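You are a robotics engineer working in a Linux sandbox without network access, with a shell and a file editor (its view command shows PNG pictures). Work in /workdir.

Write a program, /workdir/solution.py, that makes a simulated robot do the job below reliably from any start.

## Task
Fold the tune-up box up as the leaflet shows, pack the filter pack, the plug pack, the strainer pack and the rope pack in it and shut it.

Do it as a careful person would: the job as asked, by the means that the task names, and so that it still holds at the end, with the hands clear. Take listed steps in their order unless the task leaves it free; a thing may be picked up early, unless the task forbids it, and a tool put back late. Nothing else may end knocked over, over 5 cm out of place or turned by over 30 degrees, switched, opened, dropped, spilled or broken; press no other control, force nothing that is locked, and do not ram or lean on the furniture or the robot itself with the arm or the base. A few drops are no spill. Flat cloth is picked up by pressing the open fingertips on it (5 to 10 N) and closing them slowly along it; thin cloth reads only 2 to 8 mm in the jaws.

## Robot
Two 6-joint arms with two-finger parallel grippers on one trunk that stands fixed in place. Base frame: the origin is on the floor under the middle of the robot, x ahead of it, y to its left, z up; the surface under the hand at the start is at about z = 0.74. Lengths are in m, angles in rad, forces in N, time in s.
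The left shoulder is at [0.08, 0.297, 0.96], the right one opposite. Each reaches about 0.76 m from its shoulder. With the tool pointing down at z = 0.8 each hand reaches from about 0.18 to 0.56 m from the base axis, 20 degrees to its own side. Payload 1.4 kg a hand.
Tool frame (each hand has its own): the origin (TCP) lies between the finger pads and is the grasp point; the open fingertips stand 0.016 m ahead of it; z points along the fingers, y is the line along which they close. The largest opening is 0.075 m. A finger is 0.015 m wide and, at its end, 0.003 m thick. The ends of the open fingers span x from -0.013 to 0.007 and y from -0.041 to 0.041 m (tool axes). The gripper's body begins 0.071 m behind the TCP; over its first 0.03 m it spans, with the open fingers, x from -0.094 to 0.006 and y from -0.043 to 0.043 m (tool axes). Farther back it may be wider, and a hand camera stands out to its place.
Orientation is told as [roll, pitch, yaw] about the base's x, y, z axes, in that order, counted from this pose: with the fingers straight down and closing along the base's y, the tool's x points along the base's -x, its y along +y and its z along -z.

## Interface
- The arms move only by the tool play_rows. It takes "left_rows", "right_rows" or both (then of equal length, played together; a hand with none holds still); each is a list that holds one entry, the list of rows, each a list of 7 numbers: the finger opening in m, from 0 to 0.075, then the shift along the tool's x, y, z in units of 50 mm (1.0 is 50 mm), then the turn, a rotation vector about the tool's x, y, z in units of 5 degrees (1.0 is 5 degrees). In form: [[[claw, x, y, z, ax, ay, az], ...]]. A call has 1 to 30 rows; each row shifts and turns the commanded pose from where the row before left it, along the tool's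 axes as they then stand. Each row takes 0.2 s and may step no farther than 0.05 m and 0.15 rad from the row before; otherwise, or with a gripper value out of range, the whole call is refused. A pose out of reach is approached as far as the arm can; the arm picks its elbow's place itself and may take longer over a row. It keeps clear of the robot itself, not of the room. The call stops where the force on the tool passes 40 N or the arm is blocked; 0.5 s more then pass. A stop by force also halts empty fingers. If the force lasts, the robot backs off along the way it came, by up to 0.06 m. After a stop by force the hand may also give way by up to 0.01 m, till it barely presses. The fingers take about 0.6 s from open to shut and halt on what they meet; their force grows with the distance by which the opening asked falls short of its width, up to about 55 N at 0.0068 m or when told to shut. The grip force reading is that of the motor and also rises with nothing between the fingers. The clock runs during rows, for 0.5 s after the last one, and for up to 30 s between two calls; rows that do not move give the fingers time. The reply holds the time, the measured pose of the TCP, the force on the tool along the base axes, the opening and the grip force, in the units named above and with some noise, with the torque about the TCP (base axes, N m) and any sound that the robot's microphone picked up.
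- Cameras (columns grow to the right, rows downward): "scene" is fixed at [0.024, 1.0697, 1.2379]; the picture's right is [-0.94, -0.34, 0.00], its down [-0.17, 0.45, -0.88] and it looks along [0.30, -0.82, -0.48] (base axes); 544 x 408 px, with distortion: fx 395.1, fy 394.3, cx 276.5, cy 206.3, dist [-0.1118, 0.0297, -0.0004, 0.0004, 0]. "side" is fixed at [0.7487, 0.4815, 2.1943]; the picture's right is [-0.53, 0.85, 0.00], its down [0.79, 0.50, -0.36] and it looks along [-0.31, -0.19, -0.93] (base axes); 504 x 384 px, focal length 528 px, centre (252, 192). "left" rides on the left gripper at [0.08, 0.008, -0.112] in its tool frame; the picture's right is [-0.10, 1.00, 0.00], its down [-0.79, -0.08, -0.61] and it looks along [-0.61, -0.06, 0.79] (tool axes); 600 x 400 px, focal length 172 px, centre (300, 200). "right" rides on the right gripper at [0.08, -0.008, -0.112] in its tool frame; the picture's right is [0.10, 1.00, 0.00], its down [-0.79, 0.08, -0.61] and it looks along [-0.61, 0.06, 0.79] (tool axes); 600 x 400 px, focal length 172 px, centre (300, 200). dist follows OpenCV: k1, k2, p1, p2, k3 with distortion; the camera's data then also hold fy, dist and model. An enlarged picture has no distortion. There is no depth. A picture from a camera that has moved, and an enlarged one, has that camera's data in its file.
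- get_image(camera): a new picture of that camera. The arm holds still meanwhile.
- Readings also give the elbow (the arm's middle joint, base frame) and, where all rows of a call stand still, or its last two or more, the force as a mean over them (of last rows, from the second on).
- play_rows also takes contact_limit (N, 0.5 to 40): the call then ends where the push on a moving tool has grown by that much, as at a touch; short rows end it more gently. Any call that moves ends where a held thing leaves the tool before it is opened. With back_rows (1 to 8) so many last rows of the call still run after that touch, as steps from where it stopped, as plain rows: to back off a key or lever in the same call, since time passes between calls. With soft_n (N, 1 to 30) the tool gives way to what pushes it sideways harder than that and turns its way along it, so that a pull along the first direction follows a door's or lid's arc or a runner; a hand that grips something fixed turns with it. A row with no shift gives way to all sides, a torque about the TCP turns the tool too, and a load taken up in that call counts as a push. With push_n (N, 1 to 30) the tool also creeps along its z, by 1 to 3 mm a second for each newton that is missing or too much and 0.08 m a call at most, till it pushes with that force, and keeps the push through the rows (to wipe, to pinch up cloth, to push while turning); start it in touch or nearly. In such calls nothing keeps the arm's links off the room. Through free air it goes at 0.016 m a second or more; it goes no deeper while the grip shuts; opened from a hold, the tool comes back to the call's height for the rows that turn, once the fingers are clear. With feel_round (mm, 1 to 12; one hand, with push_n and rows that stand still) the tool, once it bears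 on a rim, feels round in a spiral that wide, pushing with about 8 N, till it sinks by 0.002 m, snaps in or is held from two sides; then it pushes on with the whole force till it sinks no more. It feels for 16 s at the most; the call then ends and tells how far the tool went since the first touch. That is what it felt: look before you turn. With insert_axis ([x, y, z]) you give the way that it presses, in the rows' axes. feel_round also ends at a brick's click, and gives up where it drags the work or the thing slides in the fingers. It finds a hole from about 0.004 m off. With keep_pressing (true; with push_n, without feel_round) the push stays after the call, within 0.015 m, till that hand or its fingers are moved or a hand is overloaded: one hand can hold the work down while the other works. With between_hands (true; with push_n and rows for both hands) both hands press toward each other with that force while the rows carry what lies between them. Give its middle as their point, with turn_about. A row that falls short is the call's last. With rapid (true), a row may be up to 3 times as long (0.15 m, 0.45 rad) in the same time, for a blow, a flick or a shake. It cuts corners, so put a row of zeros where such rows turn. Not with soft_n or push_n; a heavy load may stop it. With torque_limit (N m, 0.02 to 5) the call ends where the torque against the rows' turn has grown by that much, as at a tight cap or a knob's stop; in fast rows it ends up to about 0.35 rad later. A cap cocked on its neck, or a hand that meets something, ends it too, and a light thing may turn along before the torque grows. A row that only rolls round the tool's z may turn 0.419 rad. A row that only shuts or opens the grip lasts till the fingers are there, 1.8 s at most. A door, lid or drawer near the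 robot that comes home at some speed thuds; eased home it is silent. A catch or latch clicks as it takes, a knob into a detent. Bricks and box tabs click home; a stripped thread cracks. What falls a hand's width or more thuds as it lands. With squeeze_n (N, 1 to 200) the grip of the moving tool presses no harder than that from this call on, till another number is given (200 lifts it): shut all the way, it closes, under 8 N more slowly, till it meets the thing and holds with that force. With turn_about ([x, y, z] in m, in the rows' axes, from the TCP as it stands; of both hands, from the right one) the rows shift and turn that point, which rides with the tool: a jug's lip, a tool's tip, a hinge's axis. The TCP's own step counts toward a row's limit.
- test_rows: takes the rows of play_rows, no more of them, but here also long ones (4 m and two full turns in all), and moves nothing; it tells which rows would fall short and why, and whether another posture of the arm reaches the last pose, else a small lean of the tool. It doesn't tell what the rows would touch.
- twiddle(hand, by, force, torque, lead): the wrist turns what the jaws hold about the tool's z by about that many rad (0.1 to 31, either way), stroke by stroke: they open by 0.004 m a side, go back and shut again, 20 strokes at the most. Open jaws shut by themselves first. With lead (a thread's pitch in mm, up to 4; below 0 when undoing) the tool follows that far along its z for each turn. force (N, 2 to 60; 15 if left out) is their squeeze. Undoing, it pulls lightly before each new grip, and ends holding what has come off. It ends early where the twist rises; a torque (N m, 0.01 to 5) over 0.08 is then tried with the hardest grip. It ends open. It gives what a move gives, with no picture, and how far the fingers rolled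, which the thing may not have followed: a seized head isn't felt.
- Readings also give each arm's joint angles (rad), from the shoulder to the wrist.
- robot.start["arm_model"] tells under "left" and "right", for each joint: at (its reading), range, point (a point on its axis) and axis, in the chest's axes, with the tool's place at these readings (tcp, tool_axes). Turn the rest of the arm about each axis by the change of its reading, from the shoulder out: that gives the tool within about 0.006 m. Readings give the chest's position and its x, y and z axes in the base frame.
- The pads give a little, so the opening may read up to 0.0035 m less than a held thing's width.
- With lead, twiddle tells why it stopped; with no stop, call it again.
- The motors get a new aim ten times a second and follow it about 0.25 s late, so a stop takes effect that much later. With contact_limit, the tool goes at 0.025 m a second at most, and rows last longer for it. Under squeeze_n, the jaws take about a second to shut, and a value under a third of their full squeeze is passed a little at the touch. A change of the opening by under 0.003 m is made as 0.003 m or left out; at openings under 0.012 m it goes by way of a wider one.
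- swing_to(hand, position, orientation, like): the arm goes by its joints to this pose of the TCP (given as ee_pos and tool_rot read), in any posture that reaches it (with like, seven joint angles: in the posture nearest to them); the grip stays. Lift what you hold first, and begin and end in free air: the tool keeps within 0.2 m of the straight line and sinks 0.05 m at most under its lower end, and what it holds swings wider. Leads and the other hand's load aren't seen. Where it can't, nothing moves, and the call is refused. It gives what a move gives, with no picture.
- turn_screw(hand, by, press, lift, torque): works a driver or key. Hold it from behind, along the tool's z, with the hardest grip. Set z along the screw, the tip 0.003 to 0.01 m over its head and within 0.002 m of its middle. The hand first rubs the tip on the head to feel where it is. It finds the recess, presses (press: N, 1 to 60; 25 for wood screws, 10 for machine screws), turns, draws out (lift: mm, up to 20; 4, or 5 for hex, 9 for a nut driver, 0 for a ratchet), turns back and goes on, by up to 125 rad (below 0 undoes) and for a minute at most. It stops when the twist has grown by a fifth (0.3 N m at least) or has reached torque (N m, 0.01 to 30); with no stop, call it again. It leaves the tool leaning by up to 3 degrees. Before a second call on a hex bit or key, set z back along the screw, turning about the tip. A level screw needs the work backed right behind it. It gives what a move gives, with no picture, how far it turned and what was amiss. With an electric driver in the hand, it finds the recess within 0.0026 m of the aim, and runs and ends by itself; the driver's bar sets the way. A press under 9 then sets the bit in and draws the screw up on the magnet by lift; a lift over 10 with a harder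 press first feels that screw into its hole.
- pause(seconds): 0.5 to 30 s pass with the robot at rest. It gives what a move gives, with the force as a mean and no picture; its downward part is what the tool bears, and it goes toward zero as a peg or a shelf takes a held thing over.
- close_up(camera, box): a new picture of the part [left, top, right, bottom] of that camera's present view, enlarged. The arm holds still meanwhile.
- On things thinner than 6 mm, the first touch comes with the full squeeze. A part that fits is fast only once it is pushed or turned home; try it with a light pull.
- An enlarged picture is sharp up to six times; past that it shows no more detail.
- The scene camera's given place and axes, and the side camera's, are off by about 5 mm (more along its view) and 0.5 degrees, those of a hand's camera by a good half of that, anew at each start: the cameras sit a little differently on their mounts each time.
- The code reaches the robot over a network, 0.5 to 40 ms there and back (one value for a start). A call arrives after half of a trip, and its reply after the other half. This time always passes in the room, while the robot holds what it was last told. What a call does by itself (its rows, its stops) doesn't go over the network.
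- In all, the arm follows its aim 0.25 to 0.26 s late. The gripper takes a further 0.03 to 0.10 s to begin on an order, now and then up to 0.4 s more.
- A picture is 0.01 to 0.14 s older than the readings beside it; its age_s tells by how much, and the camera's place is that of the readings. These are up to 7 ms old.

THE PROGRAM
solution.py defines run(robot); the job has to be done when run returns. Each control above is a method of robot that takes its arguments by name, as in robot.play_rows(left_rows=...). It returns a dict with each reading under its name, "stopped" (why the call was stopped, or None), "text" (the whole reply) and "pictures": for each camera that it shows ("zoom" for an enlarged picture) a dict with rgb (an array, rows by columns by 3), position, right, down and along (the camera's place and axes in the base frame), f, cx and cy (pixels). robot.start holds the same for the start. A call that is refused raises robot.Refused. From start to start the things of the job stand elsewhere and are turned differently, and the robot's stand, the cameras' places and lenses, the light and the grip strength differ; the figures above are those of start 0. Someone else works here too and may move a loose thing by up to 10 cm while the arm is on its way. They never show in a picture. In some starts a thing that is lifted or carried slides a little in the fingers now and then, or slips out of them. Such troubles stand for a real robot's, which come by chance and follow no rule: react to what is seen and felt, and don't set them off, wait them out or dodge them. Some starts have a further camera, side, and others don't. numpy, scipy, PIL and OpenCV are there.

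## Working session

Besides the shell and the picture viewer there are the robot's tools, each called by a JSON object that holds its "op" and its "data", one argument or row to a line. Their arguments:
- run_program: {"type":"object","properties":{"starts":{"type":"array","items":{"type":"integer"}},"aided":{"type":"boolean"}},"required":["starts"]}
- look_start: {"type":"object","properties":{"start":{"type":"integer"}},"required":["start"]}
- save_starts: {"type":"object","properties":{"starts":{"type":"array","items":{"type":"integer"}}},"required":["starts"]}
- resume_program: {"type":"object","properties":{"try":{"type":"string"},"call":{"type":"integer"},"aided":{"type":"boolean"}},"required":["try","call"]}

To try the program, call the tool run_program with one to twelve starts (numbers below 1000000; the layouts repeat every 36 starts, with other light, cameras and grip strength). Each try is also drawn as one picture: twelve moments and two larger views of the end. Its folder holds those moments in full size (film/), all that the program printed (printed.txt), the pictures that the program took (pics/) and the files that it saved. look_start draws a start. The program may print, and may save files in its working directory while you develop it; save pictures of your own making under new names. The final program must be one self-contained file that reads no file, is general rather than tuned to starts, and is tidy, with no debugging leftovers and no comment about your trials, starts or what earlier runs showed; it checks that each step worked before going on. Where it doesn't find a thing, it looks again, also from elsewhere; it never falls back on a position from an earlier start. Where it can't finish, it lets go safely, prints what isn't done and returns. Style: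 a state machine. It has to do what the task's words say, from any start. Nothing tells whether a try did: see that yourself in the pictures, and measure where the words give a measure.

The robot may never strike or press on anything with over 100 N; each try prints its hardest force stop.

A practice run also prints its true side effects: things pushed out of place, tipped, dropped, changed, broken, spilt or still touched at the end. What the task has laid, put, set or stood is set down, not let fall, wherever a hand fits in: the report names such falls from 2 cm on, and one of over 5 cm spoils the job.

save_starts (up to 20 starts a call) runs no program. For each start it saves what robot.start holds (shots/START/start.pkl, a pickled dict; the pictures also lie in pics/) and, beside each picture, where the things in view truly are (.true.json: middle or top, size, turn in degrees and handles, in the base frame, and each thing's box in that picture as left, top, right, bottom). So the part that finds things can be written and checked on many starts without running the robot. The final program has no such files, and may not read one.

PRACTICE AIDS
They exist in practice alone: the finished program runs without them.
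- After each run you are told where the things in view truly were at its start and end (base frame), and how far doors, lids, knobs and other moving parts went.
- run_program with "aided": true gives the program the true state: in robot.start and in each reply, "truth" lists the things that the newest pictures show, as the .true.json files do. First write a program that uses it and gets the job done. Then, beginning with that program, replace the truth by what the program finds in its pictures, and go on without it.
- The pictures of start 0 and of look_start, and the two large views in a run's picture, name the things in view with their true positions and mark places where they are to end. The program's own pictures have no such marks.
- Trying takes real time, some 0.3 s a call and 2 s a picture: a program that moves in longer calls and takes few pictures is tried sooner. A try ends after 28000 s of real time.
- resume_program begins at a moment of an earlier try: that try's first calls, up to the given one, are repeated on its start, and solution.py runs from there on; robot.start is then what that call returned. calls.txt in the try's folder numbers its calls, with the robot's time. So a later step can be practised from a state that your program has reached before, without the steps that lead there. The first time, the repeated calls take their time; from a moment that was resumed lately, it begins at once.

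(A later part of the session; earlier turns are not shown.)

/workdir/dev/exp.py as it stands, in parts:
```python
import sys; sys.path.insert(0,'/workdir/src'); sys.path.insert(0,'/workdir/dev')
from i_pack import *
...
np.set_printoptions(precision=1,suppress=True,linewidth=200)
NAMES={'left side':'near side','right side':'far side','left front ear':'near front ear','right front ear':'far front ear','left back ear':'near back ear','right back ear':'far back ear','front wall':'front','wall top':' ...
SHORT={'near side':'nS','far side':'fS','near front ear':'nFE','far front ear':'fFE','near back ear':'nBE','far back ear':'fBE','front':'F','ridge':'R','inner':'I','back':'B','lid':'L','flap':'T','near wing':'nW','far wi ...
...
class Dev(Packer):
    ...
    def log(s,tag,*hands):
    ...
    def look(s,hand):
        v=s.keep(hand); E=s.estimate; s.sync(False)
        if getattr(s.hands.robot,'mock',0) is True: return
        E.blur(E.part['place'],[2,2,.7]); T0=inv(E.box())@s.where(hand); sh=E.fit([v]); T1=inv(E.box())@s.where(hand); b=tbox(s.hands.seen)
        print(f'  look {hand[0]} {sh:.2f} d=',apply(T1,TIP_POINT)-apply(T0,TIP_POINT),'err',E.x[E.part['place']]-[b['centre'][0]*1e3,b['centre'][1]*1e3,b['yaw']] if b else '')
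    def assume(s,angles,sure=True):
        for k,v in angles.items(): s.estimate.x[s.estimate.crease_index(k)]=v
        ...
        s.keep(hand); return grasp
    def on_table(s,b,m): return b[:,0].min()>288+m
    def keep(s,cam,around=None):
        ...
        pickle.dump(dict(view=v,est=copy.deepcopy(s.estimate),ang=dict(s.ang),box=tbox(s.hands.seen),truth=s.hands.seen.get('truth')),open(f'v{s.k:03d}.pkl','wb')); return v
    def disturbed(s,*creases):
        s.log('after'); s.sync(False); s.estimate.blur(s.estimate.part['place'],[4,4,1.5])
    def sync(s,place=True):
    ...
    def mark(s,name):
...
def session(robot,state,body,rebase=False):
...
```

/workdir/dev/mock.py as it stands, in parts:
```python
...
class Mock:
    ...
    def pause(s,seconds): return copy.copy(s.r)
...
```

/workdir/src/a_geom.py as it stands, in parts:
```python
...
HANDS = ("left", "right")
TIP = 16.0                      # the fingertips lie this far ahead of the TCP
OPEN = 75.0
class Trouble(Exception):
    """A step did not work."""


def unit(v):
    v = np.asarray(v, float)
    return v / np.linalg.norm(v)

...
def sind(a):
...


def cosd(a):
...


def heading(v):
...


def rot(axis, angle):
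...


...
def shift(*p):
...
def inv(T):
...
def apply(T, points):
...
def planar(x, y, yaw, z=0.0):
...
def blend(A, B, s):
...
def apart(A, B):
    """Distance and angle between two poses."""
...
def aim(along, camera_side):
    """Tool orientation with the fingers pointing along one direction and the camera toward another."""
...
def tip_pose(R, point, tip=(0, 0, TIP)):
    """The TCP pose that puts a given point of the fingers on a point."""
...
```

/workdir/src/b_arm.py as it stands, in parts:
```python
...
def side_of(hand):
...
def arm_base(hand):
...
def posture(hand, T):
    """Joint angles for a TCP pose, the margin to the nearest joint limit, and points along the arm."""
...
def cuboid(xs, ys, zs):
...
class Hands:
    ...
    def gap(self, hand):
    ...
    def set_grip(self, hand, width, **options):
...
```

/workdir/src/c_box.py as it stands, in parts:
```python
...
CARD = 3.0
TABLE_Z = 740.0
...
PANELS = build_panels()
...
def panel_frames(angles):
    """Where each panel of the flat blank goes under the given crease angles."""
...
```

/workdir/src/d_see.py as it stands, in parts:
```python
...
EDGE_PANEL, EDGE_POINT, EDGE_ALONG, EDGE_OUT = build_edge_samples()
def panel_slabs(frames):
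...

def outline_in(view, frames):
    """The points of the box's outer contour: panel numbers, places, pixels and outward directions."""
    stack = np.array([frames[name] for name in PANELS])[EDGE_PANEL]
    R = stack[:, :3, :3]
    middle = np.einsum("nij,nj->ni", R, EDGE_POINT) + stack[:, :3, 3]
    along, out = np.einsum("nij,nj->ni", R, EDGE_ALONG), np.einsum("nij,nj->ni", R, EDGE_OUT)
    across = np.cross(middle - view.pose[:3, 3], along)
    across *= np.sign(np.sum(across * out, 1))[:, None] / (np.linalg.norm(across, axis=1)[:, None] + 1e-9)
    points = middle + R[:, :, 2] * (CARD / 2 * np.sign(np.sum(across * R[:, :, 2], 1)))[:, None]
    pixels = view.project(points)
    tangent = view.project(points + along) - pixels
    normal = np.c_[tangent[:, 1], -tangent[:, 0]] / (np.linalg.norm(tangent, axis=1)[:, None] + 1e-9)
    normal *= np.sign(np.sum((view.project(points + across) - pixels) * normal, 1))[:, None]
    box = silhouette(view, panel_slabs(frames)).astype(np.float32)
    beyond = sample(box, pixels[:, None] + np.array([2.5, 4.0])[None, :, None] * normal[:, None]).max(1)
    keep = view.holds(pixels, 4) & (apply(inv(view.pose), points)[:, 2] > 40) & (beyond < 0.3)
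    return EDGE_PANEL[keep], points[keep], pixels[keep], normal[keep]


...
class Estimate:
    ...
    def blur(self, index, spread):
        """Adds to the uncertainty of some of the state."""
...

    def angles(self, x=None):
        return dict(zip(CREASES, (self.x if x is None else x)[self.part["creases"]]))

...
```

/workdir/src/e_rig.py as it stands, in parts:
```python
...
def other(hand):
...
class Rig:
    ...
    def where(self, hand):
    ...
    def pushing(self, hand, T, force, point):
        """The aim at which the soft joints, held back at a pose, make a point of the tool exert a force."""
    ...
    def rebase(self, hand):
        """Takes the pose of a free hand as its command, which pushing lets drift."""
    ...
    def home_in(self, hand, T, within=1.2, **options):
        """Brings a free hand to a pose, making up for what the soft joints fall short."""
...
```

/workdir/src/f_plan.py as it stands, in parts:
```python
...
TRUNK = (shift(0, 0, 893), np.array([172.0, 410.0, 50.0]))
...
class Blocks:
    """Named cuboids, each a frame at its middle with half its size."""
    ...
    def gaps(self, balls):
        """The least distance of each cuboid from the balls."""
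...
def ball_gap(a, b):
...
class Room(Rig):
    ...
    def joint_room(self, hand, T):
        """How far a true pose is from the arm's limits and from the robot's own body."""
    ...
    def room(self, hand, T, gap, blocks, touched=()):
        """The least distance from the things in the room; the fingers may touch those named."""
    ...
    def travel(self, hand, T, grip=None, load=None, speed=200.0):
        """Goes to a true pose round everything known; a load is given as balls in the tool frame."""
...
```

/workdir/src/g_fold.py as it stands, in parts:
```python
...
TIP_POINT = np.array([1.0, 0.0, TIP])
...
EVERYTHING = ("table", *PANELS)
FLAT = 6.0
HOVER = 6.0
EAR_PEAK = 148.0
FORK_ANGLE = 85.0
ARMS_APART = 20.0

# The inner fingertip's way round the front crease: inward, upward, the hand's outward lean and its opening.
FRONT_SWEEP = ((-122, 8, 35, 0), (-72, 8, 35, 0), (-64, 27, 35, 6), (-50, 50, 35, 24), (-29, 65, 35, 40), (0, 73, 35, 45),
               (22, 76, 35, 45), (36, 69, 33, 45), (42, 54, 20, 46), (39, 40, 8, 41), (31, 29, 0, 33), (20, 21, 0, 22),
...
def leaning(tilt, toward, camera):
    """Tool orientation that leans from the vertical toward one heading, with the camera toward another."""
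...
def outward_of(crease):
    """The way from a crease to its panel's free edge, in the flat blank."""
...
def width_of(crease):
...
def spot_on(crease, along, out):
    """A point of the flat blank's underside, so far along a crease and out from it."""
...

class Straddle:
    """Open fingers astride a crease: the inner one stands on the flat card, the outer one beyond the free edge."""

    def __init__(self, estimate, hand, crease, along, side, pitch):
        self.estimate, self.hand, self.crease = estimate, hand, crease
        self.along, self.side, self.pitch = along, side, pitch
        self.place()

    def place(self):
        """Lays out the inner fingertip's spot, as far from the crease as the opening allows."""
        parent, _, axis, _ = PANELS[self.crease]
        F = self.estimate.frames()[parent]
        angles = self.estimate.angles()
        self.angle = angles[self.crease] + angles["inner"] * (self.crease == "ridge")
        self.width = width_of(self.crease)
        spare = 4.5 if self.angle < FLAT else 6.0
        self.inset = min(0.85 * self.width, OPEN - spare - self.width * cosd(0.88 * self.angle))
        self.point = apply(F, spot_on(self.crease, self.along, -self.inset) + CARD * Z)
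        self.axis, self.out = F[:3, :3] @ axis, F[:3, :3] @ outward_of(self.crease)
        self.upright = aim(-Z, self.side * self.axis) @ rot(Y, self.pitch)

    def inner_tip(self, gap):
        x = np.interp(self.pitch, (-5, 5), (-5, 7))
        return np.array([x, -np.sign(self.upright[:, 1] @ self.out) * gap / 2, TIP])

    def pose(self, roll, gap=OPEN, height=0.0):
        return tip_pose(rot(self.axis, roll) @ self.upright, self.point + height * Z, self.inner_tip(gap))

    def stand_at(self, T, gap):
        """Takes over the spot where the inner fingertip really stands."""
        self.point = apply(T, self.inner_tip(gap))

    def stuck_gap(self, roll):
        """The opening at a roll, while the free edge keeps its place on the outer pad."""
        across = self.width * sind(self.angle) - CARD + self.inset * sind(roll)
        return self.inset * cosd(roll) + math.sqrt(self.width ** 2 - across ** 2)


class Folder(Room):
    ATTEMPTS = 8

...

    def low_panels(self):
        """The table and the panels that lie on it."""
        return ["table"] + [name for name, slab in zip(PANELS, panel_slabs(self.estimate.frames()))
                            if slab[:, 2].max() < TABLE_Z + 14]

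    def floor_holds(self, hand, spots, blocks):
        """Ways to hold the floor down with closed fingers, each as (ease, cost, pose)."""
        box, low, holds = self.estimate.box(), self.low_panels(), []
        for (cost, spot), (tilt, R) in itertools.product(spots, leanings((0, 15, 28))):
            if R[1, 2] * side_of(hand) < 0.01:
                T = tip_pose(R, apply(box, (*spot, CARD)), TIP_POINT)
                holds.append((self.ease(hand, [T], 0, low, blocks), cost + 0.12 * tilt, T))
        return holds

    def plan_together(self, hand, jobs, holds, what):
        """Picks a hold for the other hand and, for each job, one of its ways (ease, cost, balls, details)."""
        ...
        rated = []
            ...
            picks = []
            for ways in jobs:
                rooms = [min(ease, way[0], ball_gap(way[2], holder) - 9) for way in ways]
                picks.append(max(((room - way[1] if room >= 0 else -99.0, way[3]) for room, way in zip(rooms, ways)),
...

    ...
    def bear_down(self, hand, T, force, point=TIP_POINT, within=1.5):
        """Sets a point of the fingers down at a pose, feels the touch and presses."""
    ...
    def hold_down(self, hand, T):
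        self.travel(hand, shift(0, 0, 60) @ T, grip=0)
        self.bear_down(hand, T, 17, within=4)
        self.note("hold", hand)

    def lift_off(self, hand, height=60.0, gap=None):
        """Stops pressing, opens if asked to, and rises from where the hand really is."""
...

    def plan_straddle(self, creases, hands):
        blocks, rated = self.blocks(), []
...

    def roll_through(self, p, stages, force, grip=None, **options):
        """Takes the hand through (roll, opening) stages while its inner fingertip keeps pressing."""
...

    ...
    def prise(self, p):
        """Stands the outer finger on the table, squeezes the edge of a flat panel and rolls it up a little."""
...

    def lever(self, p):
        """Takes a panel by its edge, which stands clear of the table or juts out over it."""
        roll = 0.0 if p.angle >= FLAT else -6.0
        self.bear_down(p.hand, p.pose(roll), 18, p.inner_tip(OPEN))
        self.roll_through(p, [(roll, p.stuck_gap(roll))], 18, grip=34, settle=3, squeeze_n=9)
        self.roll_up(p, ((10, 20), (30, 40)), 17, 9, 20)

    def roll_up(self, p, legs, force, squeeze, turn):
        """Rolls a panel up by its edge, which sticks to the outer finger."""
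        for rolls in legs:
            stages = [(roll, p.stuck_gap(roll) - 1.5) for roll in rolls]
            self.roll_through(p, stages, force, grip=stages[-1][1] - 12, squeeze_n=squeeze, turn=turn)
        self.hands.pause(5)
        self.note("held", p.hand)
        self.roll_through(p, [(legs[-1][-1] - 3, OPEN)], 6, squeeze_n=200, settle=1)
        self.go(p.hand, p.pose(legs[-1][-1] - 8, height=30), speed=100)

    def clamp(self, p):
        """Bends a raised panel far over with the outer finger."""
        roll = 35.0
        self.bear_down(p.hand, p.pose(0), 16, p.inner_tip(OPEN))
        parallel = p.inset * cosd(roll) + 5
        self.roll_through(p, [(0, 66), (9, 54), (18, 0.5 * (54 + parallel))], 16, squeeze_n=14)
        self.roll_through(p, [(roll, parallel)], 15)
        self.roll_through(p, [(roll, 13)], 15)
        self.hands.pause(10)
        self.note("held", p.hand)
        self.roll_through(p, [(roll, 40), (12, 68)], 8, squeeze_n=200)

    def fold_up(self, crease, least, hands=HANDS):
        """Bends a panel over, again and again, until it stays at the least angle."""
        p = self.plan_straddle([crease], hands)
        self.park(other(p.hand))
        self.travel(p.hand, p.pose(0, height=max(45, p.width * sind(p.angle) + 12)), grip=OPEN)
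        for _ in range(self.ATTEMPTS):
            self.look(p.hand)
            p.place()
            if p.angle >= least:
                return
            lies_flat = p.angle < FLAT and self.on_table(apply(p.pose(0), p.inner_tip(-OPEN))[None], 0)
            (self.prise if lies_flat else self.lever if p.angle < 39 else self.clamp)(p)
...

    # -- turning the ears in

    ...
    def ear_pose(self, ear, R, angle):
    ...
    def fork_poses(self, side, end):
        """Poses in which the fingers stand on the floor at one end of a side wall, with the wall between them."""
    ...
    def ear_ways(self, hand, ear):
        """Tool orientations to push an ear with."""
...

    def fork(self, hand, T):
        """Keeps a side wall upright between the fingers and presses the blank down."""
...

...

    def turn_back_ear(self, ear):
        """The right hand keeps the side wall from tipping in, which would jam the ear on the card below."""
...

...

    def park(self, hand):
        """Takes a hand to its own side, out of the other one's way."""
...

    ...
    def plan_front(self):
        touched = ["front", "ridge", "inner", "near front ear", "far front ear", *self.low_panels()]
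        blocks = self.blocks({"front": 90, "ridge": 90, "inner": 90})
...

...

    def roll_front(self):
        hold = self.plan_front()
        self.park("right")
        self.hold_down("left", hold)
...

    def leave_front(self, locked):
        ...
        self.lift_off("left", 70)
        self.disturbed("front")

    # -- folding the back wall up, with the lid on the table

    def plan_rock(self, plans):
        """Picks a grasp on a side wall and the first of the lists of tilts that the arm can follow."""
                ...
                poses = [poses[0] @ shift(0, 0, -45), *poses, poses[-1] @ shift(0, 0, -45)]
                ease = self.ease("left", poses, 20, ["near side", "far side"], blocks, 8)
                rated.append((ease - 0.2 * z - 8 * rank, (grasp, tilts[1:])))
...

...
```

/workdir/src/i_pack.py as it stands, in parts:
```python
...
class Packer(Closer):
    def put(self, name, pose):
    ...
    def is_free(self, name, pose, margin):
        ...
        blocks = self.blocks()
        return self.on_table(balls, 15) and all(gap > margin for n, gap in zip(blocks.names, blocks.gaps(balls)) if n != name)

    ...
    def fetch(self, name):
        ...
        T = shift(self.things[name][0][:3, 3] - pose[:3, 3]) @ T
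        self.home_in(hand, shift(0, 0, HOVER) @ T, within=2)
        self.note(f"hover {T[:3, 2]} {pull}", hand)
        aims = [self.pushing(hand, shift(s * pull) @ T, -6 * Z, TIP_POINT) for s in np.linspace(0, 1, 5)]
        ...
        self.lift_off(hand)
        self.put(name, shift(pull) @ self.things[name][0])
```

```bash
cd /workdir; sed -i "s/^'nW':/'down':({**W},'back',lambda:R.plan_rock([(43,0)])),\n'nW':/" dev/feas4.py; (XS="range(340,501,40)" YS="(-50,0,50,100)" YAWS="(-20,0,20)" timeout 550 python3 dev/feas4.py rope strainer filter plug down > /tmp/f1.txt &  XS="range(340,501,40)" YS="(-50,0,50,100)" YAWS="(-20,0,20)" timeout 550 python3 dev/feas4.py shut > /tmp/f2.txt; wait); cat /tmp/f1.txt /tmp/f2.txt
```

```text
rope
340   4  5  6  2 |  3  3  2  1 |  3  3  2  1 |
380   3  4  3  . |  3  2  1  . |  3  2  2  1 |
420   3  2  1  . |  2  2  1  . |  2  2  1  . |
460   1  1  .  . |  2  1  .  . |  2  1  .  . |
500   .  .  .  . |  1  .  .  . |  1  .  .  . |
   0.0s each
strainer
340   5  6  6  . |  2  2  1  . |  2  2  1  1 |
380   6  7  5  . |  4  4  3  1 |  4  4  3  2 |
420   6  5  3  . |  5  4  3  2 |  5  4  3  2 |
460   4  4  1  . |  4  3  2  1 |  4  4  3  2 |
500   3  1  .  . |  3  2  1  . |  4  3  2  1 |
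   0.0s each
filter
340   3  4  4  5 |  3  3  3  3 |  3  3  3  2 |
380   3  3  4  5 |  3  3  3  2 |  3  3  2  2 |
420   3  3  3  3 |  3  3  2  1 |  3  2  2  1 |
460   3  3  2  1 |  3  2  1  1 |  2  2  1  1 |
500   2  2  1  . |  2  1  1  . |  2  1  1  . |
   0.0s each
plug
340   5  5  5  4 |  6  6  6  5 |  8  7  6  6 |
380   6  6  5  5 |  6  6  6  5 |  8  7  6  6 |
420   6  5  5  4 |  6  6  5  5 |  9  8  7  5 |
460   6  5  4  4 |  6  6  5  4 |  9  9  8  5 |
500   5  5  4  3 |  6  5  4  3 | 10  9  7  3 |
   0.0s each
down
340   3  3  3  3 |  3  3  3  3 |  3  3  3  3 |
380   3  3  3  3 |  3  3  3  3 |  3  3  3  3 |
420   3  3  3  3 |  3  3  3  3 |  3  3  3  3 |
460   3  3  3  3 |  3  3  3  3 |  2  3  3  3 |
500   3  3  3  3 |  3  3  3  3 |  .  3  3  3 |
   0.6s each
shut
340  13 13 13 13 | 15 15 15 15 | 15 15 14 15 |
380  14 14 14 14 | 15 15 15 15 | 14 15 15 15 |
420  14 14 14 12 | 15 15 15 14 |  7 11 13 14 |
460  14 14 14  7 | 15 15 14 14 |  . -3 -3  . |
500  14 13  8 -1 | 15 14 14 14 |  .  .  .  . |
   0.7s each
```

```bash
cd /workdir; python3 - <<'E'
s=open('src/a_geom.py').read()
s=s.replace('''    """A step did not work."""
''','''    """A step did not work."""


class NoRoom(Trouble):
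    """The arms can't do a step where the things now stand."""
''')
open('src/a_geom.py','w').write(s)

s=open('src/g_fold.py').read()
a=s.index('class Straddle:'); b=s.index('    def low_panels(self):')
s=s[:a]+'''class Straddle:
    """Open fingers astride a crease: the inner one stands on the flat card, the outer one beyond the free edge."""

    def __init__(self, estimate, hand, crease, along, side, pitch):
        self.estimate, self.hand, self.crease = estimate, hand, crease
        self.along, self.side, self.pitch = along, side, pitch
        self.place()

    def place(self):
        """Lays out the inner fingertip's spot, as far from the crease as the opening allows."""
        parent, _, axis, _ = PANELS[self.crease]
        F = self.estimate.frames()[parent]
        angles = self.estimate.angles()
        self.angle = angles[self.crease] + angles["inner"] * (self.crease == "ridge")
        self.width = width_of(self.crease)
        spare = 4.5 if self.angle < FLAT else 6.0
        self.inset = min(0.85 * self.width, OPEN - spare - self.width * cosd(0.88 * self.angle))
        self.point = apply(F, spot_on(self.crease, self.along, -self.inset) + CARD * Z)
        self.axis, self.out = F[:3, :3] @ axis, F[:3, :3] @ outward_of(self.crease)
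        self.upright = aim(-Z, self.side * self.axis) @ rot(Y, self.pitch)
        self.outer_point = self.point + OPEN * self.out

    def inner_tip(self, gap):
        x = np.interp(self.pitch, (-5, 5), (-5, 7))
        return np.array([x, -np.sign(self.upright[:, 1] @ self.out) * gap / 2, TIP])

    def pose(self, roll, gap=OPEN, height=0.0):
        return tip_pose(rot(self.axis, roll) @ self.upright, self.point + height * Z, self.inner_tip(gap))

    def stand_at(self, T, gap):
        """Takes over the spot where the inner fingertip really stands."""
        self.point = apply(T, self.inner_tip(gap))

    def stuck_gap(self, roll, first_roll=0.0):
        """The opening at a roll, while the free edge keeps the place on the outer pad that it had at first."""
        across = self.width * sind(self.angle - first_roll) + self.inset * (sind(roll) - sind(first_roll)) - CARD
        return self.inset * cosd(roll) + math.sqrt(max(self.width ** 2 - across ** 2, 0))


class Folder(Room):
    fussiness = 0.0

    # -- choosing postures

    def ease(self, hand, poses, gap, touched, blocks, enough=15.0):
        """How comfortably a hand passes through poses; below zero it can't."""
        least = enough
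        for T, around in zip(poses, blocks if isinstance(blocks, list) else itertools.repeat(blocks)):
            if posture(hand, T)[1] < -3:
                return -99.0
            least = min(least, self.joint_room(hand, T) - 5 - self.fussiness, self.room(hand, T, gap, around, touched))
            if least < 0:
                return -99.0
        return least

    def best(self, rated, what):
        score, choice = max(rated, key=lambda option: option[0], default=(-99.0, None))
        self.note(f"#best {what}: {score:.1f}")
        if score < -50:
            raise NoRoom("no room to " + what)
        return choice

'''+s[b:]
s=s.replace('''            if R[1, 2] * side_of(hand) < 0.01:
                T = tip_pose(R, apply(box, (*spot, CARD)), TIP_POINT)
''','''            if R[1, 2] * side_of(hand) < 0.01 and self.inland(apply(box, (*spot, 0))) > 15:
                T = tip_pose(R, apply(box, (*spot, CARD)), TIP_POINT)
''')
s=s.replace('ball_gap(way[2], holder) - 9)','ball_gap(way[2], holder) - 12)')
a=s.index('    def plan_straddle('); b=s.index('    def roll_through(')
s=s[:a]+'''    def plan_straddle(self, crease, hands=HANDS):
        blocks, rated = self.blocks(), []
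        middle, span = (237, 25) if "wing" in crease else (0, 20 if crease == "ridge" else 50)
        for hand, side, pitch, along in itertools.product(hands, (-1, 1), (-20, -10, 0, 10, 20), (-span, 0, span)):
            p = Straddle(self.estimate, hand, crease, middle + along, side, pitch)
            if self.inland(p.point) > 12 and (p.angle >= FLAT or abs(self.inland(p.outer_point)) > 10):
                poses = [p.pose(-3, height=40), p.pose(-3, height=-8), p.pose(43, 62), p.pose(37, 13)]
                detour = apart(self.where(hand), p.pose(0))[1]
                rated.append((self.ease(hand, poses, OPEN, EVERYTHING, blocks, 20) - 0.25 * abs(pitch) - 0.02 * abs(along)
                              - 0.03 * detour, p))
        return self.best(rated, "fold the " + crease)

'''+s[b:]
a=s.index('    def lever(self, p):'); b=s.index('    # -- turning the ears in')
s=s[:a]+'''    def lever(self, p):
        """Takes a panel by its edge, which stands clear of the table or juts out over it."""
        roll = 0.0 if p.angle >= FLAT else -9.0
        self.bear_down(p.hand, p.pose(roll), 18, p.inner_tip(OPEN))
        self.roll_through(p, [(roll, p.stuck_gap(roll, roll))], 18, grip=34, settle=3, squeeze_n=9)
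        self.roll_up(p, ((10, 20), (30, 40)), 17, 9, 20, roll)

    def roll_up(self, p, legs, force, squeeze, turn, first_roll=0.0):
        """Rolls a panel up by its edge, which sticks to the outer finger."""
        for rolls in legs:
            stages = [(roll, p.stuck_gap(roll, first_roll) - 1.5) for roll in rolls]
            self.roll_through(p, stages, force, grip=stages[-1][1] - 12, squeeze_n=squeeze, turn=turn)
        self.hands.pause(5)
        self.note("held", p.hand)
        self.roll_through(p, [(legs[-1][-1] - 3, OPEN)], 6, squeeze_n=200, settle=1)
        self.go(p.hand, p.pose(legs[-1][-1] - 8, height=30), speed=100)

    def clamp(self, p, fully):
        """Bends a raised panel over with the outer finger: to a right angle, or as far as it goes."""
        roll = 35.0 if fully else 16.0
        self.bear_down(p.hand, p.pose(0), 16, p.inner_tip(OPEN))
        parallel = p.inset * cosd(roll) + 5
        self.roll_through(p, [(0, 66), (9, 54), (min(roll, 18), 0.5 * (54 + parallel))], 16, squeeze_n=14)
        if fully:
            self.roll_through(p, [(roll, parallel)], 15)
            self.roll_through(p, [(roll, 13)], 15)
        self.hands.pause(10)
        self.note("held", p.hand)
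        self.roll_through(p, [(roll, 48), (12, 68)], 8, squeeze_n=200)

    def bend(self, p):
        """One go at bending a panel farther over."""
        self.park(other(p.hand))
        self.travel(p.hand, p.pose(0, height=65), grip=OPEN)
        self.look(p.hand)
        p.place()
        if p.angle >= 39:
            self.clamp(p, fully=p.crease != "flap")
        elif p.angle >= FLAT or self.inland(p.outer_point) < 0:
            self.lever(p)
        else:
            self.prise(p)
        self.go(p.hand, shift(0, 0, 25) @ self.where(p.hand), p.pose(0, height=70), grip=OPEN, speed=100, settle=1,
                squeeze_n=200)
        self.rebase(p.hand)
        self.disturbed(p.crease)
        self.look(p.hand)

    # -- moving the blank

    def take_wall(self, hand, grasp, gap, squeeze):
        """Grips a wall by its faces, at a pose given relative to the floor."""
        self.travel(hand, self.estimate.frames()["floor"] @ grasp @ shift(0, 0, -45), grip=gap)
        self.look(hand)
        self.home_in(hand, self.estimate.frames()["floor"] @ grasp, within=2)
        self.hands.set_grip(hand, 0, squeeze_n=squeeze)
        self.note("#gripped", hand)
        if not 1.2 < self.hands.gap(hand) < 14:
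            raise Trouble("the fingers missed the wall")

    def fits(self, place):
        """Whether the blank, as it is folded now, could lie at a place."""
        move = place @ inv(self.estimate.box())
        frames = self.estimate.frames()
        edges = apply(move, edge_points(frames))
        middles = [apply(move @ frames[name], point) for name, point in (("back", (0, 110, 0)), (self.estimate.lying_on, (0, 0, 0)))]
        return (min(map(self.inland, middles)) > 75
                and Blocks({"trunk": TRUNK, **self.things}).gaps(np.c_[edges, np.full(len(edges), 8.0)]).min() > 0)

    def plan_drag(self, goal):
        """Picks a hand and its grasp on a raised side wall, relative to the floor."""
        box, floor, angles, rated = self.estimate.box(), self.estimate.frames()["floor"], self.estimate.angles(), []
        if not all(self.fits(blend(box, goal, s)) for s in (1, 0.75, 0.5, 0.3)):
            raise NoRoom("something is in the blank's way")
        blocks, upright = self.blocks(), floor[:3, :3].T @ box[:3, :3]
        walls = [wall for wall in SIDES if angles[wall] > 60]
        for hand, wall, along, side, pitch in itertools.product(HANDS, walls, (-40, 0, 40), (-1, 1), (-20, 0, 20)):
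            point = apply(panel_frames(angles)[wall], spot_on(wall, along, 28) + CARD / 2 * Z)
            grasp = tip_pose(upright @ aim(-Z, side * Y) @ rot(Y, pitch), point, TIP_POINT)
            poses = [floor @ grasp @ shift(0, 0, -45), floor @ grasp]
            ease = min(self.ease(hand, poses, 30, [*SIDES, *self.low_panels()], blocks),
                       *(self.joint_room(hand, blend(box, goal, s) @ inv(box) @ floor @ grasp) - 5 for s in (0.5, 1)))
            rated.append((ease - 0.1 * abs(pitch) - 5 * (hand == "right") if ease >= 0 else -99, (hand, grasp)))
        return self.best(rated, "take hold of the blank")

    def drag(self, goal):
        """Takes a raised side wall by its faces and slides the blank to a new place."""
        hand, grasp = self.plan_drag(goal)
        self.park(other(hand))
        self.take_wall(hand, grasp, 36, 25)
        box = self.estimate.box()
        grasp = inv(box) @ self.where(hand)
        self.go(hand, *[blend(box, goal, s) @ grasp for s in np.linspace(0, 1, 6)[1:]], speed=90, turn=20, settle=2)
        self.note("dragged", hand)
        self.estimate.move_box(self.where(hand) @ inv(grasp))
        self.go(hand, self.where(hand), grip=30, settle=2, squeeze_n=200)
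        self.go(hand, self.where(hand) @ shift(0, 0, -60), speed=120, settle=1)
        self.rebase(hand)
        self.disturbed(*SIDES, drift=8)
        self.look(hand)

    def settle(self, plan, liked):
        """Returns a plan for a step. If there is none here, the blank is first moved to a place that has one,
        as near as may be to one of the liked places (x, y, yaw)."""
        try:
            return plan()
        except NoRoom:
            here = self.estimate.box()
        places = sorted(STATIONS, key=lambda place: min(np.linalg.norm(np.subtract(place, p) / (20, 45, 10)) for p in liked))
        places = (place for place in (planar(*p, TABLE_Z) for p in places) if self.fits(place))
        for place in itertools.islice(places, 24):
            try:
                self.plan_drag(place)
                self.estimate.move_box(place)
                self.fussiness = 2.0
                plan()
            except NoRoom:
                continue
            finally:
                self.estimate.move_box(here)
                self.fussiness = 0.0
            self.drag(place)
            return plan()
        raise NoRoom("there is no place on the table for this step")

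    def stroke(self, hand, T, way, force):
        """Sets the closed fingertips down at a pose and draws them along, pressing lightly."""
        self.home_in(hand, shift(0, 0, HOVER) @ T, within=2)
        aims = [self.pushing(hand, shift(s * way) @ T, -force * Z, TIP_POINT) for s in np.linspace(0, 1, 5)]
        self.go(hand, aims[0], speed=25, settle=1)
        self.note("pressed", hand)
        self.go(hand, *aims[1:], speed=50, settle=1)
        self.note("pulled", hand)
        self.lift_off(hand)

    def pull_in(self):
        """Stands the fingertips on the table behind the flat blank and draws it nearer by its edge."""
        box, blocks, rated = self.estimate.box(), self.blocks(), []
        length = min(max(box[0, 3] - 425, 40), self.inland(box[:3, 3]) - 125)
        way, spot = -(length + 12) * box[:3, 0], np.array([166.0, 70.0, 0.0])
        if length < 15 or not self.fits(shift(way) @ box):
            raise NoRoom("no room to draw the blank nearer")
        inward = heading(arm_base("left") - apply(box, spot))
        for tilt, camera in itertools.product(range(0, 61, 6), (0, -25, 25)):
            T = tip_pose(leaning(tilt, inward, inward + camera), apply(box, spot), (7, 0, TIP))
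            poses = [shift(0, 0, 50) @ T, T, shift(way) @ T]
            rated.append((self.ease("left", poses, 0, EVERYTHING, blocks, 6) - 0.1 * tilt - 0.02 * abs(camera), inv(box) @ T))
        T = self.best(rated, "reach behind the blank")
        self.park("right")
        self.travel("left", shift(0, 0, 50) @ box @ T, grip=0)
        self.look("left")
        self.stroke("left", self.estimate.box() @ T, way, 5)
        self.estimate.move_box(shift(way * length / (length + 12)) @ self.estimate.box())
        self.disturbed(drift=15)
        self.look("left")

'''+s[b:]
s=s.replace('''ARMS_APART = 20.0
''','''ARMS_APART = 20.0
SIDES = ("near side", "far side")
STATIONS = list(itertools.product(range(320, 521, 20), range(-50, 151, 25), range(-30, 31, 10)))
''')
a=s.index('    def turn_back_ear(self, ear):'); b=s.index('    def park(self, hand):')
s=s[:a]+'''    def plan_back_ear(self, ear):
        side, touched = PANELS[ear][0], [PANELS[ear][0], *self.low_panels()]
        blocks = self.blocks({ear: EAR_PEAK, side: FORK_ANGLE})
        holds = [(self.ease("right", [T, shift(0, 0, 50) @ T], 30, touched, blocks), cost, T)
                 for cost, T in self.fork_poses(side, -1) if self.inland(apply(T, TIP_POINT)) > 4]
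        ways = self.ear_ways("left", ear) if any(hold[0] >= 0 for hold in holds) else []
        return self.plan_together("left", [ways], holds, "turn the " + ear + " in")

    def turn_back_ear(self, ear, hold, turns):
        """The right hand keeps the side wall from tipping in, which would jam the ear on the card below."""
        self.park("left")
        self.fork("right", hold)
        self.push_ear("left", ear, turns[0])
        self.lift_off("right", 70, gap=30)
        self.disturbed(ear, PANELS[ear][0])
        self.look("left")

    def plan_front_ear(self, ear):
        spots = [(0.04 * abs(u) + 0.04 * (60 - v), (u, v)) for u in (-35, 0, 35) for v in (20, 50)]
        ways = self.ear_ways("right", ear)
        holds = self.floor_holds("left", spots, self.blocks({ear: 140})) if any(way[0] >= 0 for way in ways) else []
        return self.plan_together("right", [ways], holds, "turn the " + ear + " in")

    def turn_front_ear(self, ear, hold, turns):
        """The back ears now prop the side walls, so the left hand only holds the floor."""
        self.park("right")
        self.hold_down("left", hold)
        self.push_ear("right", ear, turns[0])
        self.lift_off("left", 70)
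        self.disturbed(ear, PANELS[ear][0])
        self.look("right")

'''+s[b:]
a=s.index('    def fork(self, hand, T):'); b=s.index('    def plan_back_ear(self, ear):')
s=s[:a]+'''    def hover_over(self, hand, T, height, grip):
        """Goes above a pose on the box and looks; returns the pose, corrected by what was seen."""
        on_box = inv(self.estimate.box()) @ T
        self.travel(hand, shift(0, 0, height) @ T, grip=grip)
        self.look(hand)
        return self.estimate.box() @ on_box

    def fork(self, hand, T):
        """Keeps a side wall upright between the fingers and presses the blank down."""
        T = self.hover_over(hand, T, 72, 36)
        self.go(hand, shift(0, 0, 20) @ T, shift(0, 0, HOVER) @ T, grip=[36, 24], speed=70)
        self.hands.set_grip(hand, 5)
        self.bear_down(hand, T, 17, within=4)
        self.note("#fork", hand)

    def push_ear(self, hand, ear, R):
        self.hover_over(hand, self.ear_pose(ear, R, self.estimate.angles()[ear] - 22), 50, 0)
        poses = [self.ear_pose(ear, R, a) for a in np.linspace(self.estimate.angles()[ear] - 22, EAR_PEAK, 9)]
        self.go(hand, *poses, speed=70, settle=1)
        self.note("peak", hand)
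        self.hands.pause(8)
        back = [self.ear_pose(ear, R, a) for a in np.linspace(EAR_PEAK, 60, 4)[1:]]
        self.go(hand, *back, shift(0, 0, 50) @ back[-1], speed=100)

'''+s[b:]
s=s.replace('''        self.travel(hand, shift(0, 0, 60) @ T, grip=0)
        self.bear_down(hand, T, 17, within=4)
        self.note("hold", hand)''','''        self.bear_down(hand, self.hover_over(hand, T, 60, 0), 17, within=4)
        self.note("#hold", hand)''')
s=s.replace('''    def roll_front(self):
        hold = self.plan_front()
''','''    def roll_front(self, hold):
''')
s=s.replace('''        self.disturbed("front")
''','''        self.disturbed("front", "ridge", "inner")
        self.look("left")
''')
a=s.index('    def plan_rock('); 
s=s[:a]+'''    def plan_rock(self, *plans):
        """Picks a grasp on a side wall and the first of the lists of tilts that the arm can follow."""
        rated, self.estimate.lying_on = [], "back"
        for rank, plan in enumerate(plans):
            tilts = (self.estimate.angles()["back"], *plan)
            floors = [self.estimate.frames(changes={"back": tilt})["floor"] for tilt in tilts]
            blocks = [self.blocks({"back": tilt}) for tilt in (tilts[0], *tilts, tilts[-1])]
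            for u, v, z, side, pitch in itertools.product((-96.5, 96.5), (-25, 0, 25), (27, 35), (-1, 1), range(0, 41, 4)):
                grasp = tip_pose(aim(-Z, side * Y) @ rot(Y, side * pitch), (u, v, z), TIP_POINT)
                poses = [F @ grasp for F in floors]
                poses = [poses[0] @ shift(0, 0, -45), *poses, poses[-1] @ shift(0, 0, -45)]
                rated.append((self.ease("left", poses, 20, SIDES, blocks, 8) - 0.2 * z - 8 * rank, (grasp, plan)))
        return self.best(rated, "tip the tray")

    def rock(self, grasp, tilts):
        """Takes the tray by a side wall and tips it about the back crease."""
        hand = "left"
        self.park(other(hand))
        self.take_wall(hand, grasp, 30, 45)
        grasp = inv(self.estimate.frames()["floor"]) @ self.where(hand)
        pivot = apply(inv(grasp), PANELS["back"][1])
        for a, b in zip((self.estimate.angles()["back"], *tilts), tilts):
            floors = [self.estimate.frames(changes={"back": t})["floor"] for t in np.linspace(a, b, 2 + int(abs(b - a) / 6))]
            self.go(hand, *[self.pushing(hand, F @ grasp, -2 * Z, pivot) for F in floors], speed=60, turn=18, settle=2)
            self.note(f"tilt {b}", hand)
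            if b > a:
                self.hands.pause(10)
        self.go(hand, self.where(hand), grip=30, settle=2, squeeze_n=200)
        self.note("opened", hand)
        self.go(hand, self.where(hand) @ shift(0, 0, -45), speed=100)
        self.rebase(hand)
        if tilts[-1] <= 0:
            self.estimate.lying_on = "floor"
        self.disturbed("back", drift=8)
        self.look(hand)
'''
open('src/g_fold.py','w').write(s)

s=open('src/d_see.py').read()
s=s.replace('''def outline_in(view, frames):''','''def edge_points(frames):
    stack = np.array([frames[name] for name in PANELS])[EDGE_PANEL]
    return np.einsum("nij,nj->ni", stack[:, :3, :3], EDGE_POINT) + stack[:, :3, 3]


def outline_in(view, frames):''')
s=s.replace('''    stack = np.array([frames[name] for name in PANELS])[EDGE_PANEL]
    R = stack[:, :3, :3]
    middle = np.einsum("nij,nj->ni", R, EDGE_POINT) + stack[:, :3, 3]
''','''    R, middle = np.array([frames[name][:3, :3] for name in PANELS])[EDGE_PANEL], edge_points(frames)
''')
s=s.replace('''    def angles(self, x=None):''','''    def move_box(self, T):
        self.x[self.part["place"]] = *T[:2, 3], heading(T[:, 0])

    def angles(self, x=None):''')
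open('src/d_see.py','w').write(s)

s=open('src/i_pack.py').read()
a=s.index("        self.home_in(hand, shift(0, 0, HOVER) @ T, within=2)\n        self.note(f\"hover"); b=s.index("        self.put(name, shift(pull)")
s=s[:a]+"        self.stroke(hand, T, pull, 6)\n"+s[b:]
s=s.replace("self.on_table(balls, 15)","min(map(self.inland, balls)) > 30")
open('src/i_pack.py','w').write(s)

s=open('dev/exp.py').read()
s=s.replace("    def on_table(s,b,m): return b[:,0].min()>288+m","    edge=288\n    def inland(s,p): return p[0]-s.edge")
s=s.replace("def disturbed(s,*creases):\n        s.log('after'); s.sync(False); s.estimate.blur(s.estimate.part['place'],[4,4,1.5])","def disturbed(s,*creases,drift=4):\n        s.log('after'); s.sync(False); s.estimate.blur(s.estimate.part['place'],[drift,drift,drift*.35])")
s=s.replace("        print(f'  look {hand[0]} {sh:.2f} d='","        if sh<.8 or s.verbose is True: print(f'  look {hand[0]} {sh:.2f} d='")
s=s.replace("v=s.keep(hand); E=s.estimate; s.sync(False)","v=s.keep(hand); s.scene_too(); E=s.estimate; s.sync(False)")
s=s.replace("    def assume(s","    pending=False\n    def scene_too(s):\n        if s.pending: seen=s.hands.seen; s.keep('scene',np.vstack(panel_slabs(s.estimate.frames()))+cuboid((-30,30),(-30,30),(-10,30))[:,None]).sum if 0 else s.keep('scene',(np.vstack(panel_slabs(s.estimate.frames()))[None]+cuboid((-30,30),(-30,30),(-10,30))[:,None]).reshape(-1,3)); s.pending=False; s.hands.seen=seen\n    def assume(s")
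s=s.replace("s.keep('scene',np.vstack(panel_slabs(s.estimate.frames()))+cuboid((-30,30),(-30,30),(-10,30))[:,None]).sum if 0 else ","")
s=s.replace("s.log('after'); s.sync(False);","s.log('after'); s.pending=True; s.sync(False);")
open('dev/exp.py','w').write(s)
E
cat > solution.py <<'E'
import sys; sys.path.insert(0,'/workdir/dev')
from exp import *
def run(robot): session(robot,'dev/s21a.pkl',go,True)
def go(R,E,H):
    R.watch=('back','lid','flap','near wing','far wing')
    mock=getattr(H.robot,'mock',0) is True
    def fold(c,least,liked,hands=HANDS):
        for i in range(9):
            a=E.angles(); 
            if a[c]+a['inner']*(c=='ridge')>=least: return
            p=R.settle(lambda:R.plan_straddle(c,hands),liked)
            if mock: R.assume({c:least+5})
            else: R.bend(p)
        raise Trouble(c)
    R.sync()
    for n,p in dict(filter=(372,-276,173,753),plug=(489,-223,16,752.5),strainer=(621,-353,8,754),rope=(631,-236,-141,752)).items(): R.put(n,planar(*p))
    note=R.note; R.note=lambda t,*h:None if t.startswith(('work','down','shut','held','peak')) else note(t,*h)
    HOME=[(400,50,0)]
    R.pull_in(); fold('far side',76,HOME); fold('near side',76,[(400,50,20),(400,50,-20)]); R.mark('sides')
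    for e in ('near back ear','far back ear'): R.turn_back_ear(e,*R.settle(lambda:R.plan_back_ear(e),HOME)); mock and R.assume({e:85})
    for e in ('near front ear','far front ear'): R.turn_front_ear(e,*R.settle(lambda:R.plan_front_ear(e),HOME)); mock and R.assume({e:85})
    R.mark('ears')
    fold('ridge',14,HOME,('left',)); R.mark('ridge')
    R.roll_front(R.settle(R.plan_front,HOME)); mock and R.assume({'front':90,'ridge':80,'inner':99}); R.mark('front')
    R.rock(*R.settle(lambda:R.plan_rock((93,43),(88,41)),[(380,25,0)])); mock and R.assume({'back':43}); R.mark('up')
    fold('far wing',82,HOME); fold('flap',44,HOME); R.mark('flap'); fold('near wing',82,[(360,0,0),(460,-25,20)]); R.mark('wings')
E
time python3 dev/mock.py | tail -30 | cut -c1-150
```

```text
4s pressed  | l 161,72,-5 F=0,0,0 g=3.0/0N
5s pulled  | l 109,72,-4 F=0,0,0 g=3.0/0N
7s after 
MARK sides 7.0
18s after 
29s after 
37s after 
45s after 
MARK ears 45.0
MARK ridge 45.0
94s after 
MARK front 94.0
100s tilt 93  | l -101,126,83 F=0,0,0 g=3.0/0N
101s tilt 43  | l -101,47,84 F=0,0,0 g=3.0/0N
102s opened  | l -101,47,84 F=0,0,0 g=30.0/0N
103s after 
MARK up 103.0
MARK flap 103.0
108s dragged  | r -59,-88,108 F=0,0,0 g=3.0/0N
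110s after 
MARK wings 110.0
calls 110
real	0m17.946s
user	0m14.573s
sys	0m0.436s
```

{"op": "resume_program", "data": {
  "try": "015_start21",
  "call": 54,
  "aided": true
}}

```text
start 21: the program ran to its end; ended at 675 s after 367 calls; force stops 0; side effects: kit box is still touched; kit box front is still touched; kit box inner is still touched; picture: runs/085_start21/film.png
truly, at the start (base frame, m): tune-up box middle [0.462, 0.039, 0.741], turned -1.0 degrees; filter pack middle [0.372, -0.276, 0.753], turned 173.0 degrees; tune-up box inside top [0.462, 0.041, 0.743], turned -1.0 degrees; plug pack middle [0.489, -0.223, 0.752], turned 16.0 degrees; strainer pack middle [0.621, -0.353, 0.754], turned 8.0 degrees; rope pack middle [0.631, -0.236, 0.752], turned -141.0 degrees; tune-up box left side middle [0.339, 0.042, 0.741], turned to 0.0 degrees (shut 90.0, open 0.0); tune-up box left front ear middle [0.337, -0.071, 0.741], turned to -0.0 degrees (shut 90.0, open 0.0); tune-up box left back ear middle [0.341, 0.154, 0.741], turned to 0.0 degrees (shut 90.0, open 0.0); tune-up box front wall middle [0.46, -0.074, 0.741], turned to -0.0 degrees (shut 90.0, open 0.0); tune-up box back wall middle [0.464, 0.153, 0.741], turned to -0.0 degrees (shut 90.0, open 0.0); tune-up box wall top middle [0.459, -0.104, 0.741], turned to -0.0 degrees (shut 90.0, open 0.0); tune-up box left lid wing middle [0.354, 0.266, 0.741], turned to 0.0 degrees (shut 90.0, open 0.0); tune-up box inner wall middle [0.459, -0.133, 0.741], turned to -0.0 degrees (shut 90.0, open 0.0); tune-up box lid middle [0.466, 0.261, 0.741], turned to 0.0 degrees (shut 90.0, open 0.0); tune-up box right side middle [0.585, 0.037, 0.741], turned to 0.0 degrees (shut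 90.0, open 0.0)
truly, at the end (base frame, m): tune-up box middle [0.4, 0.093, 0.741], turned -3.0 degrees; filter pack middle [0.372, -0.276, 0.753], turned 173.0 degrees; tune-up box inside top [0.4, 0.095, 0.743], turned -3.0 degrees; plug pack middle [0.489, -0.223, 0.752], turned 16.0 degrees; strainer pack middle [0.621, -0.353, 0.754], turned 8.0 degrees; rope pack middle [0.631, -0.236, 0.752], turned -141.0 degrees; tune-up box wall top middle [0.396, 0.01, 0.796], turned to 67.2 degrees (shut 90.0, open 0.0); tune-up box left front ear middle [0.328, 0.013, 0.769], turned to 89.7 degrees (shut 90.0, open 0.0); tune-up box inner wall middle [0.396, 0.016, 0.771], turned to 106.1 degrees (shut 90.0, open 0.0); tune-up box front wall middle [0.396, 0.006, 0.768], turned to 89.5 degrees (shut 90.0, open 0.0); tune-up box left back ear middle [0.336, 0.183, 0.769], turned to 83.2 degrees (shut 90.0, open 0.0); tune-up box left side middle [0.303, 0.098, 0.768], turned to 87.9 degrees (shut 90.0, open 0.0); tune-up box back wall middle [0.406, 0.206, 0.742], turned to 0.0 degrees (shut 90.0, open 0.0); tune-up box right front ear middle [0.464, 0.007, 0.769], turned to 89.7 degrees (shut 90.0, open 0.0); tune-up box right back ear middle [0.473, 0.176, 0.769], turned to 84.4 degrees (shut 90.0, open 0.0); tune-up box right side middle [0.498, 0.088, 0.768], turned to 87.9 degrees (shut 90.0, open 0.0)
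truly, parts that move: tune-up box left side turns from 90 (shut) to 0 (open) degrees: 0 at the start, 0 to 135 on the way, 87.9 at the end; tune-up box left front ear turns from 90 (shut) to 0 (open) degrees: -0 at the start, -0.9 to 131.8 on the way, 89.7 at the end; tune-up box left back ear turns from 90 (shut) to 0 (open) degrees: 0 at the start, -0.9 to 142 on the way, 83.2 at the end; tune-up box front wall turns from 90 (shut) to 0 (open) degrees: -0 at the start, -0.5 to 91.8 on the way, 89.5 at the end; tune-up box back wall turns from 90 (shut) to 0 (open) degrees: -0 at the start, -0.1 to 0.1 on the way, 0 at the end; tune-up box wall top turns from 90 (shut) to 0 (open) degrees: -0 at the start, -0 to 67.2 on the way, 67.2 at the end; tune-up box left lid wing turns from 90 (shut) to 0 (open) degrees: 0 at the start, 0 to 0 on the way, 0 at the end; tune-up box inner wall turns from 90 (shut) to 0 (open) degrees: -0 at the start, -0.4 to 106.1 on the way, 106.1 at the end
52s pressed  box=474,39,-1 | l 166,70,2 F=-3,0,5 g=0.0/40N
55s pulled  box=444,40,0 | l 122,71,3 F=5,-1,3 g=0.0/40N
57s after  box=443,40,0
96s after fS=2 box=443,39,0
129s after fS=5 box=446,35,0
161s after fS=16 box=446,34,1
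183s after fS=27 box=437,35,1
204s after fS=37 box=426,36,1
232s after fS=60 box=425,37,1
258s after fS=81 box=423,38,1
282s after nS=27 box=438,37,1
302s after nS=35 box=448,38,1
323s after nS=59 box=447,38,1
347s after nS=80 box=447,39,1
MARK sides 348.6
  look l 0.51 d= [0. 0. 0.] err [-2.7 -0.8 -0.3]
389s after nBE=84 box=450,37,1
434s after fBE=85 box=449,35,2
478s after nS=76 nFE=78 box=449,35,2
517s after fFE=84 box=449,35,2
MARK ears 518.0
532s dragged nS=87 box=405,53,1 | l -143,23,27 F=3,-1,4 g=2.4/28N
535s after nS=80 box=405,53,1
577s after R=3 box=403,57,0
   !! stopped in row 4 (left hand): the held thing left the tool; the commanded pose is now the  []
614s after R=7 I=4 box=399,65,-1
636s after R=12 I=7 box=398,74,-1
MARK ridge 637.4
TROUBLE a pose is out of the arm's reach
```

```bash
cd /workdir; ls runs/085_start21 | head -80 | tr '\n' ' '; tail -32 runs/085_start21/calls.txt | cut -c1-170; grep -n -E "^ *(257|258)" runs/085_start21/calls.txt | cut -c1-100
```

```text
a.pkl calls.txt film film.png m_ears.pkl m_ridge.pkl m_sides.pkl pics printed.txt solution.py v001.pkl v002.pkl v003.pkl v004.pkl v005.pkl v006.pkl v007.pkl v008.pkl v009.pkl v010.pkl v011.pkl v012.pkl v013.pkl v014.pkl v015.pkl v016.pkl v017.pkl v018.pkl v019.pkl v020.pkl v021.pkl v022.pkl v023.pkl v024.pkl v025.pkl v026.pkl v027.pkl v028.pkl v029.pkl v030.pkl v031.pkl v032.pkl v033.pkl v034.pkl v035.pkl v036.pkl v037.pkl v038.pkl v039.pkl v040.pkl v041.pkl v042.pkl v043.pkl v044.pkl v045.pkl v046.pkl v047.pkl v048.pkl v049.pkl v050.pkl v051.pkl v052.pkl v053.pkl v054.pkl v055.pkl v056.pkl v057.pkl v058.pkl v059.pkl v060.pkl v061.pkl v062.pkl v063.pkl v064.pkl v065.pkl v066.pkl 390 622.3 s play_rows
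391 624.2 s play_rows
392 625.9 s play_rows
393 631.4 s pause
394 632.9 s play_rows
395 634.0 s play_rows
396 636.1 s play_rows
397 636.1 s get_image
398 636.2 s close_up
399 637.4 s pause
400 642.8 s play_rows
401 642.8 s get_image
402 644.5 s play_rows
403 645.6 s play_rows
404 647.0 s play_rows
405 649.7 s play_rows
406 649.7 s get_image
407 651.4 s play_rows
408 653.4 s play_rows
409 654.5 s play_rows
410 655.6 s play_rows
411 656.7 s play_rows
412 658.6 s play_rows
413 659.9 s play_rows
414 661.0 s play_rows
415 662.5 s play_rows
416 664.3 s play_rows
417 665.5 s play_rows
418 666.4 s play_rows
419 667.3 s play_rows
420 673.0 s play_rows
421 674.7 s play_rows
257:257 368.8 s play_rows
258:258 368.8 s get_image
```

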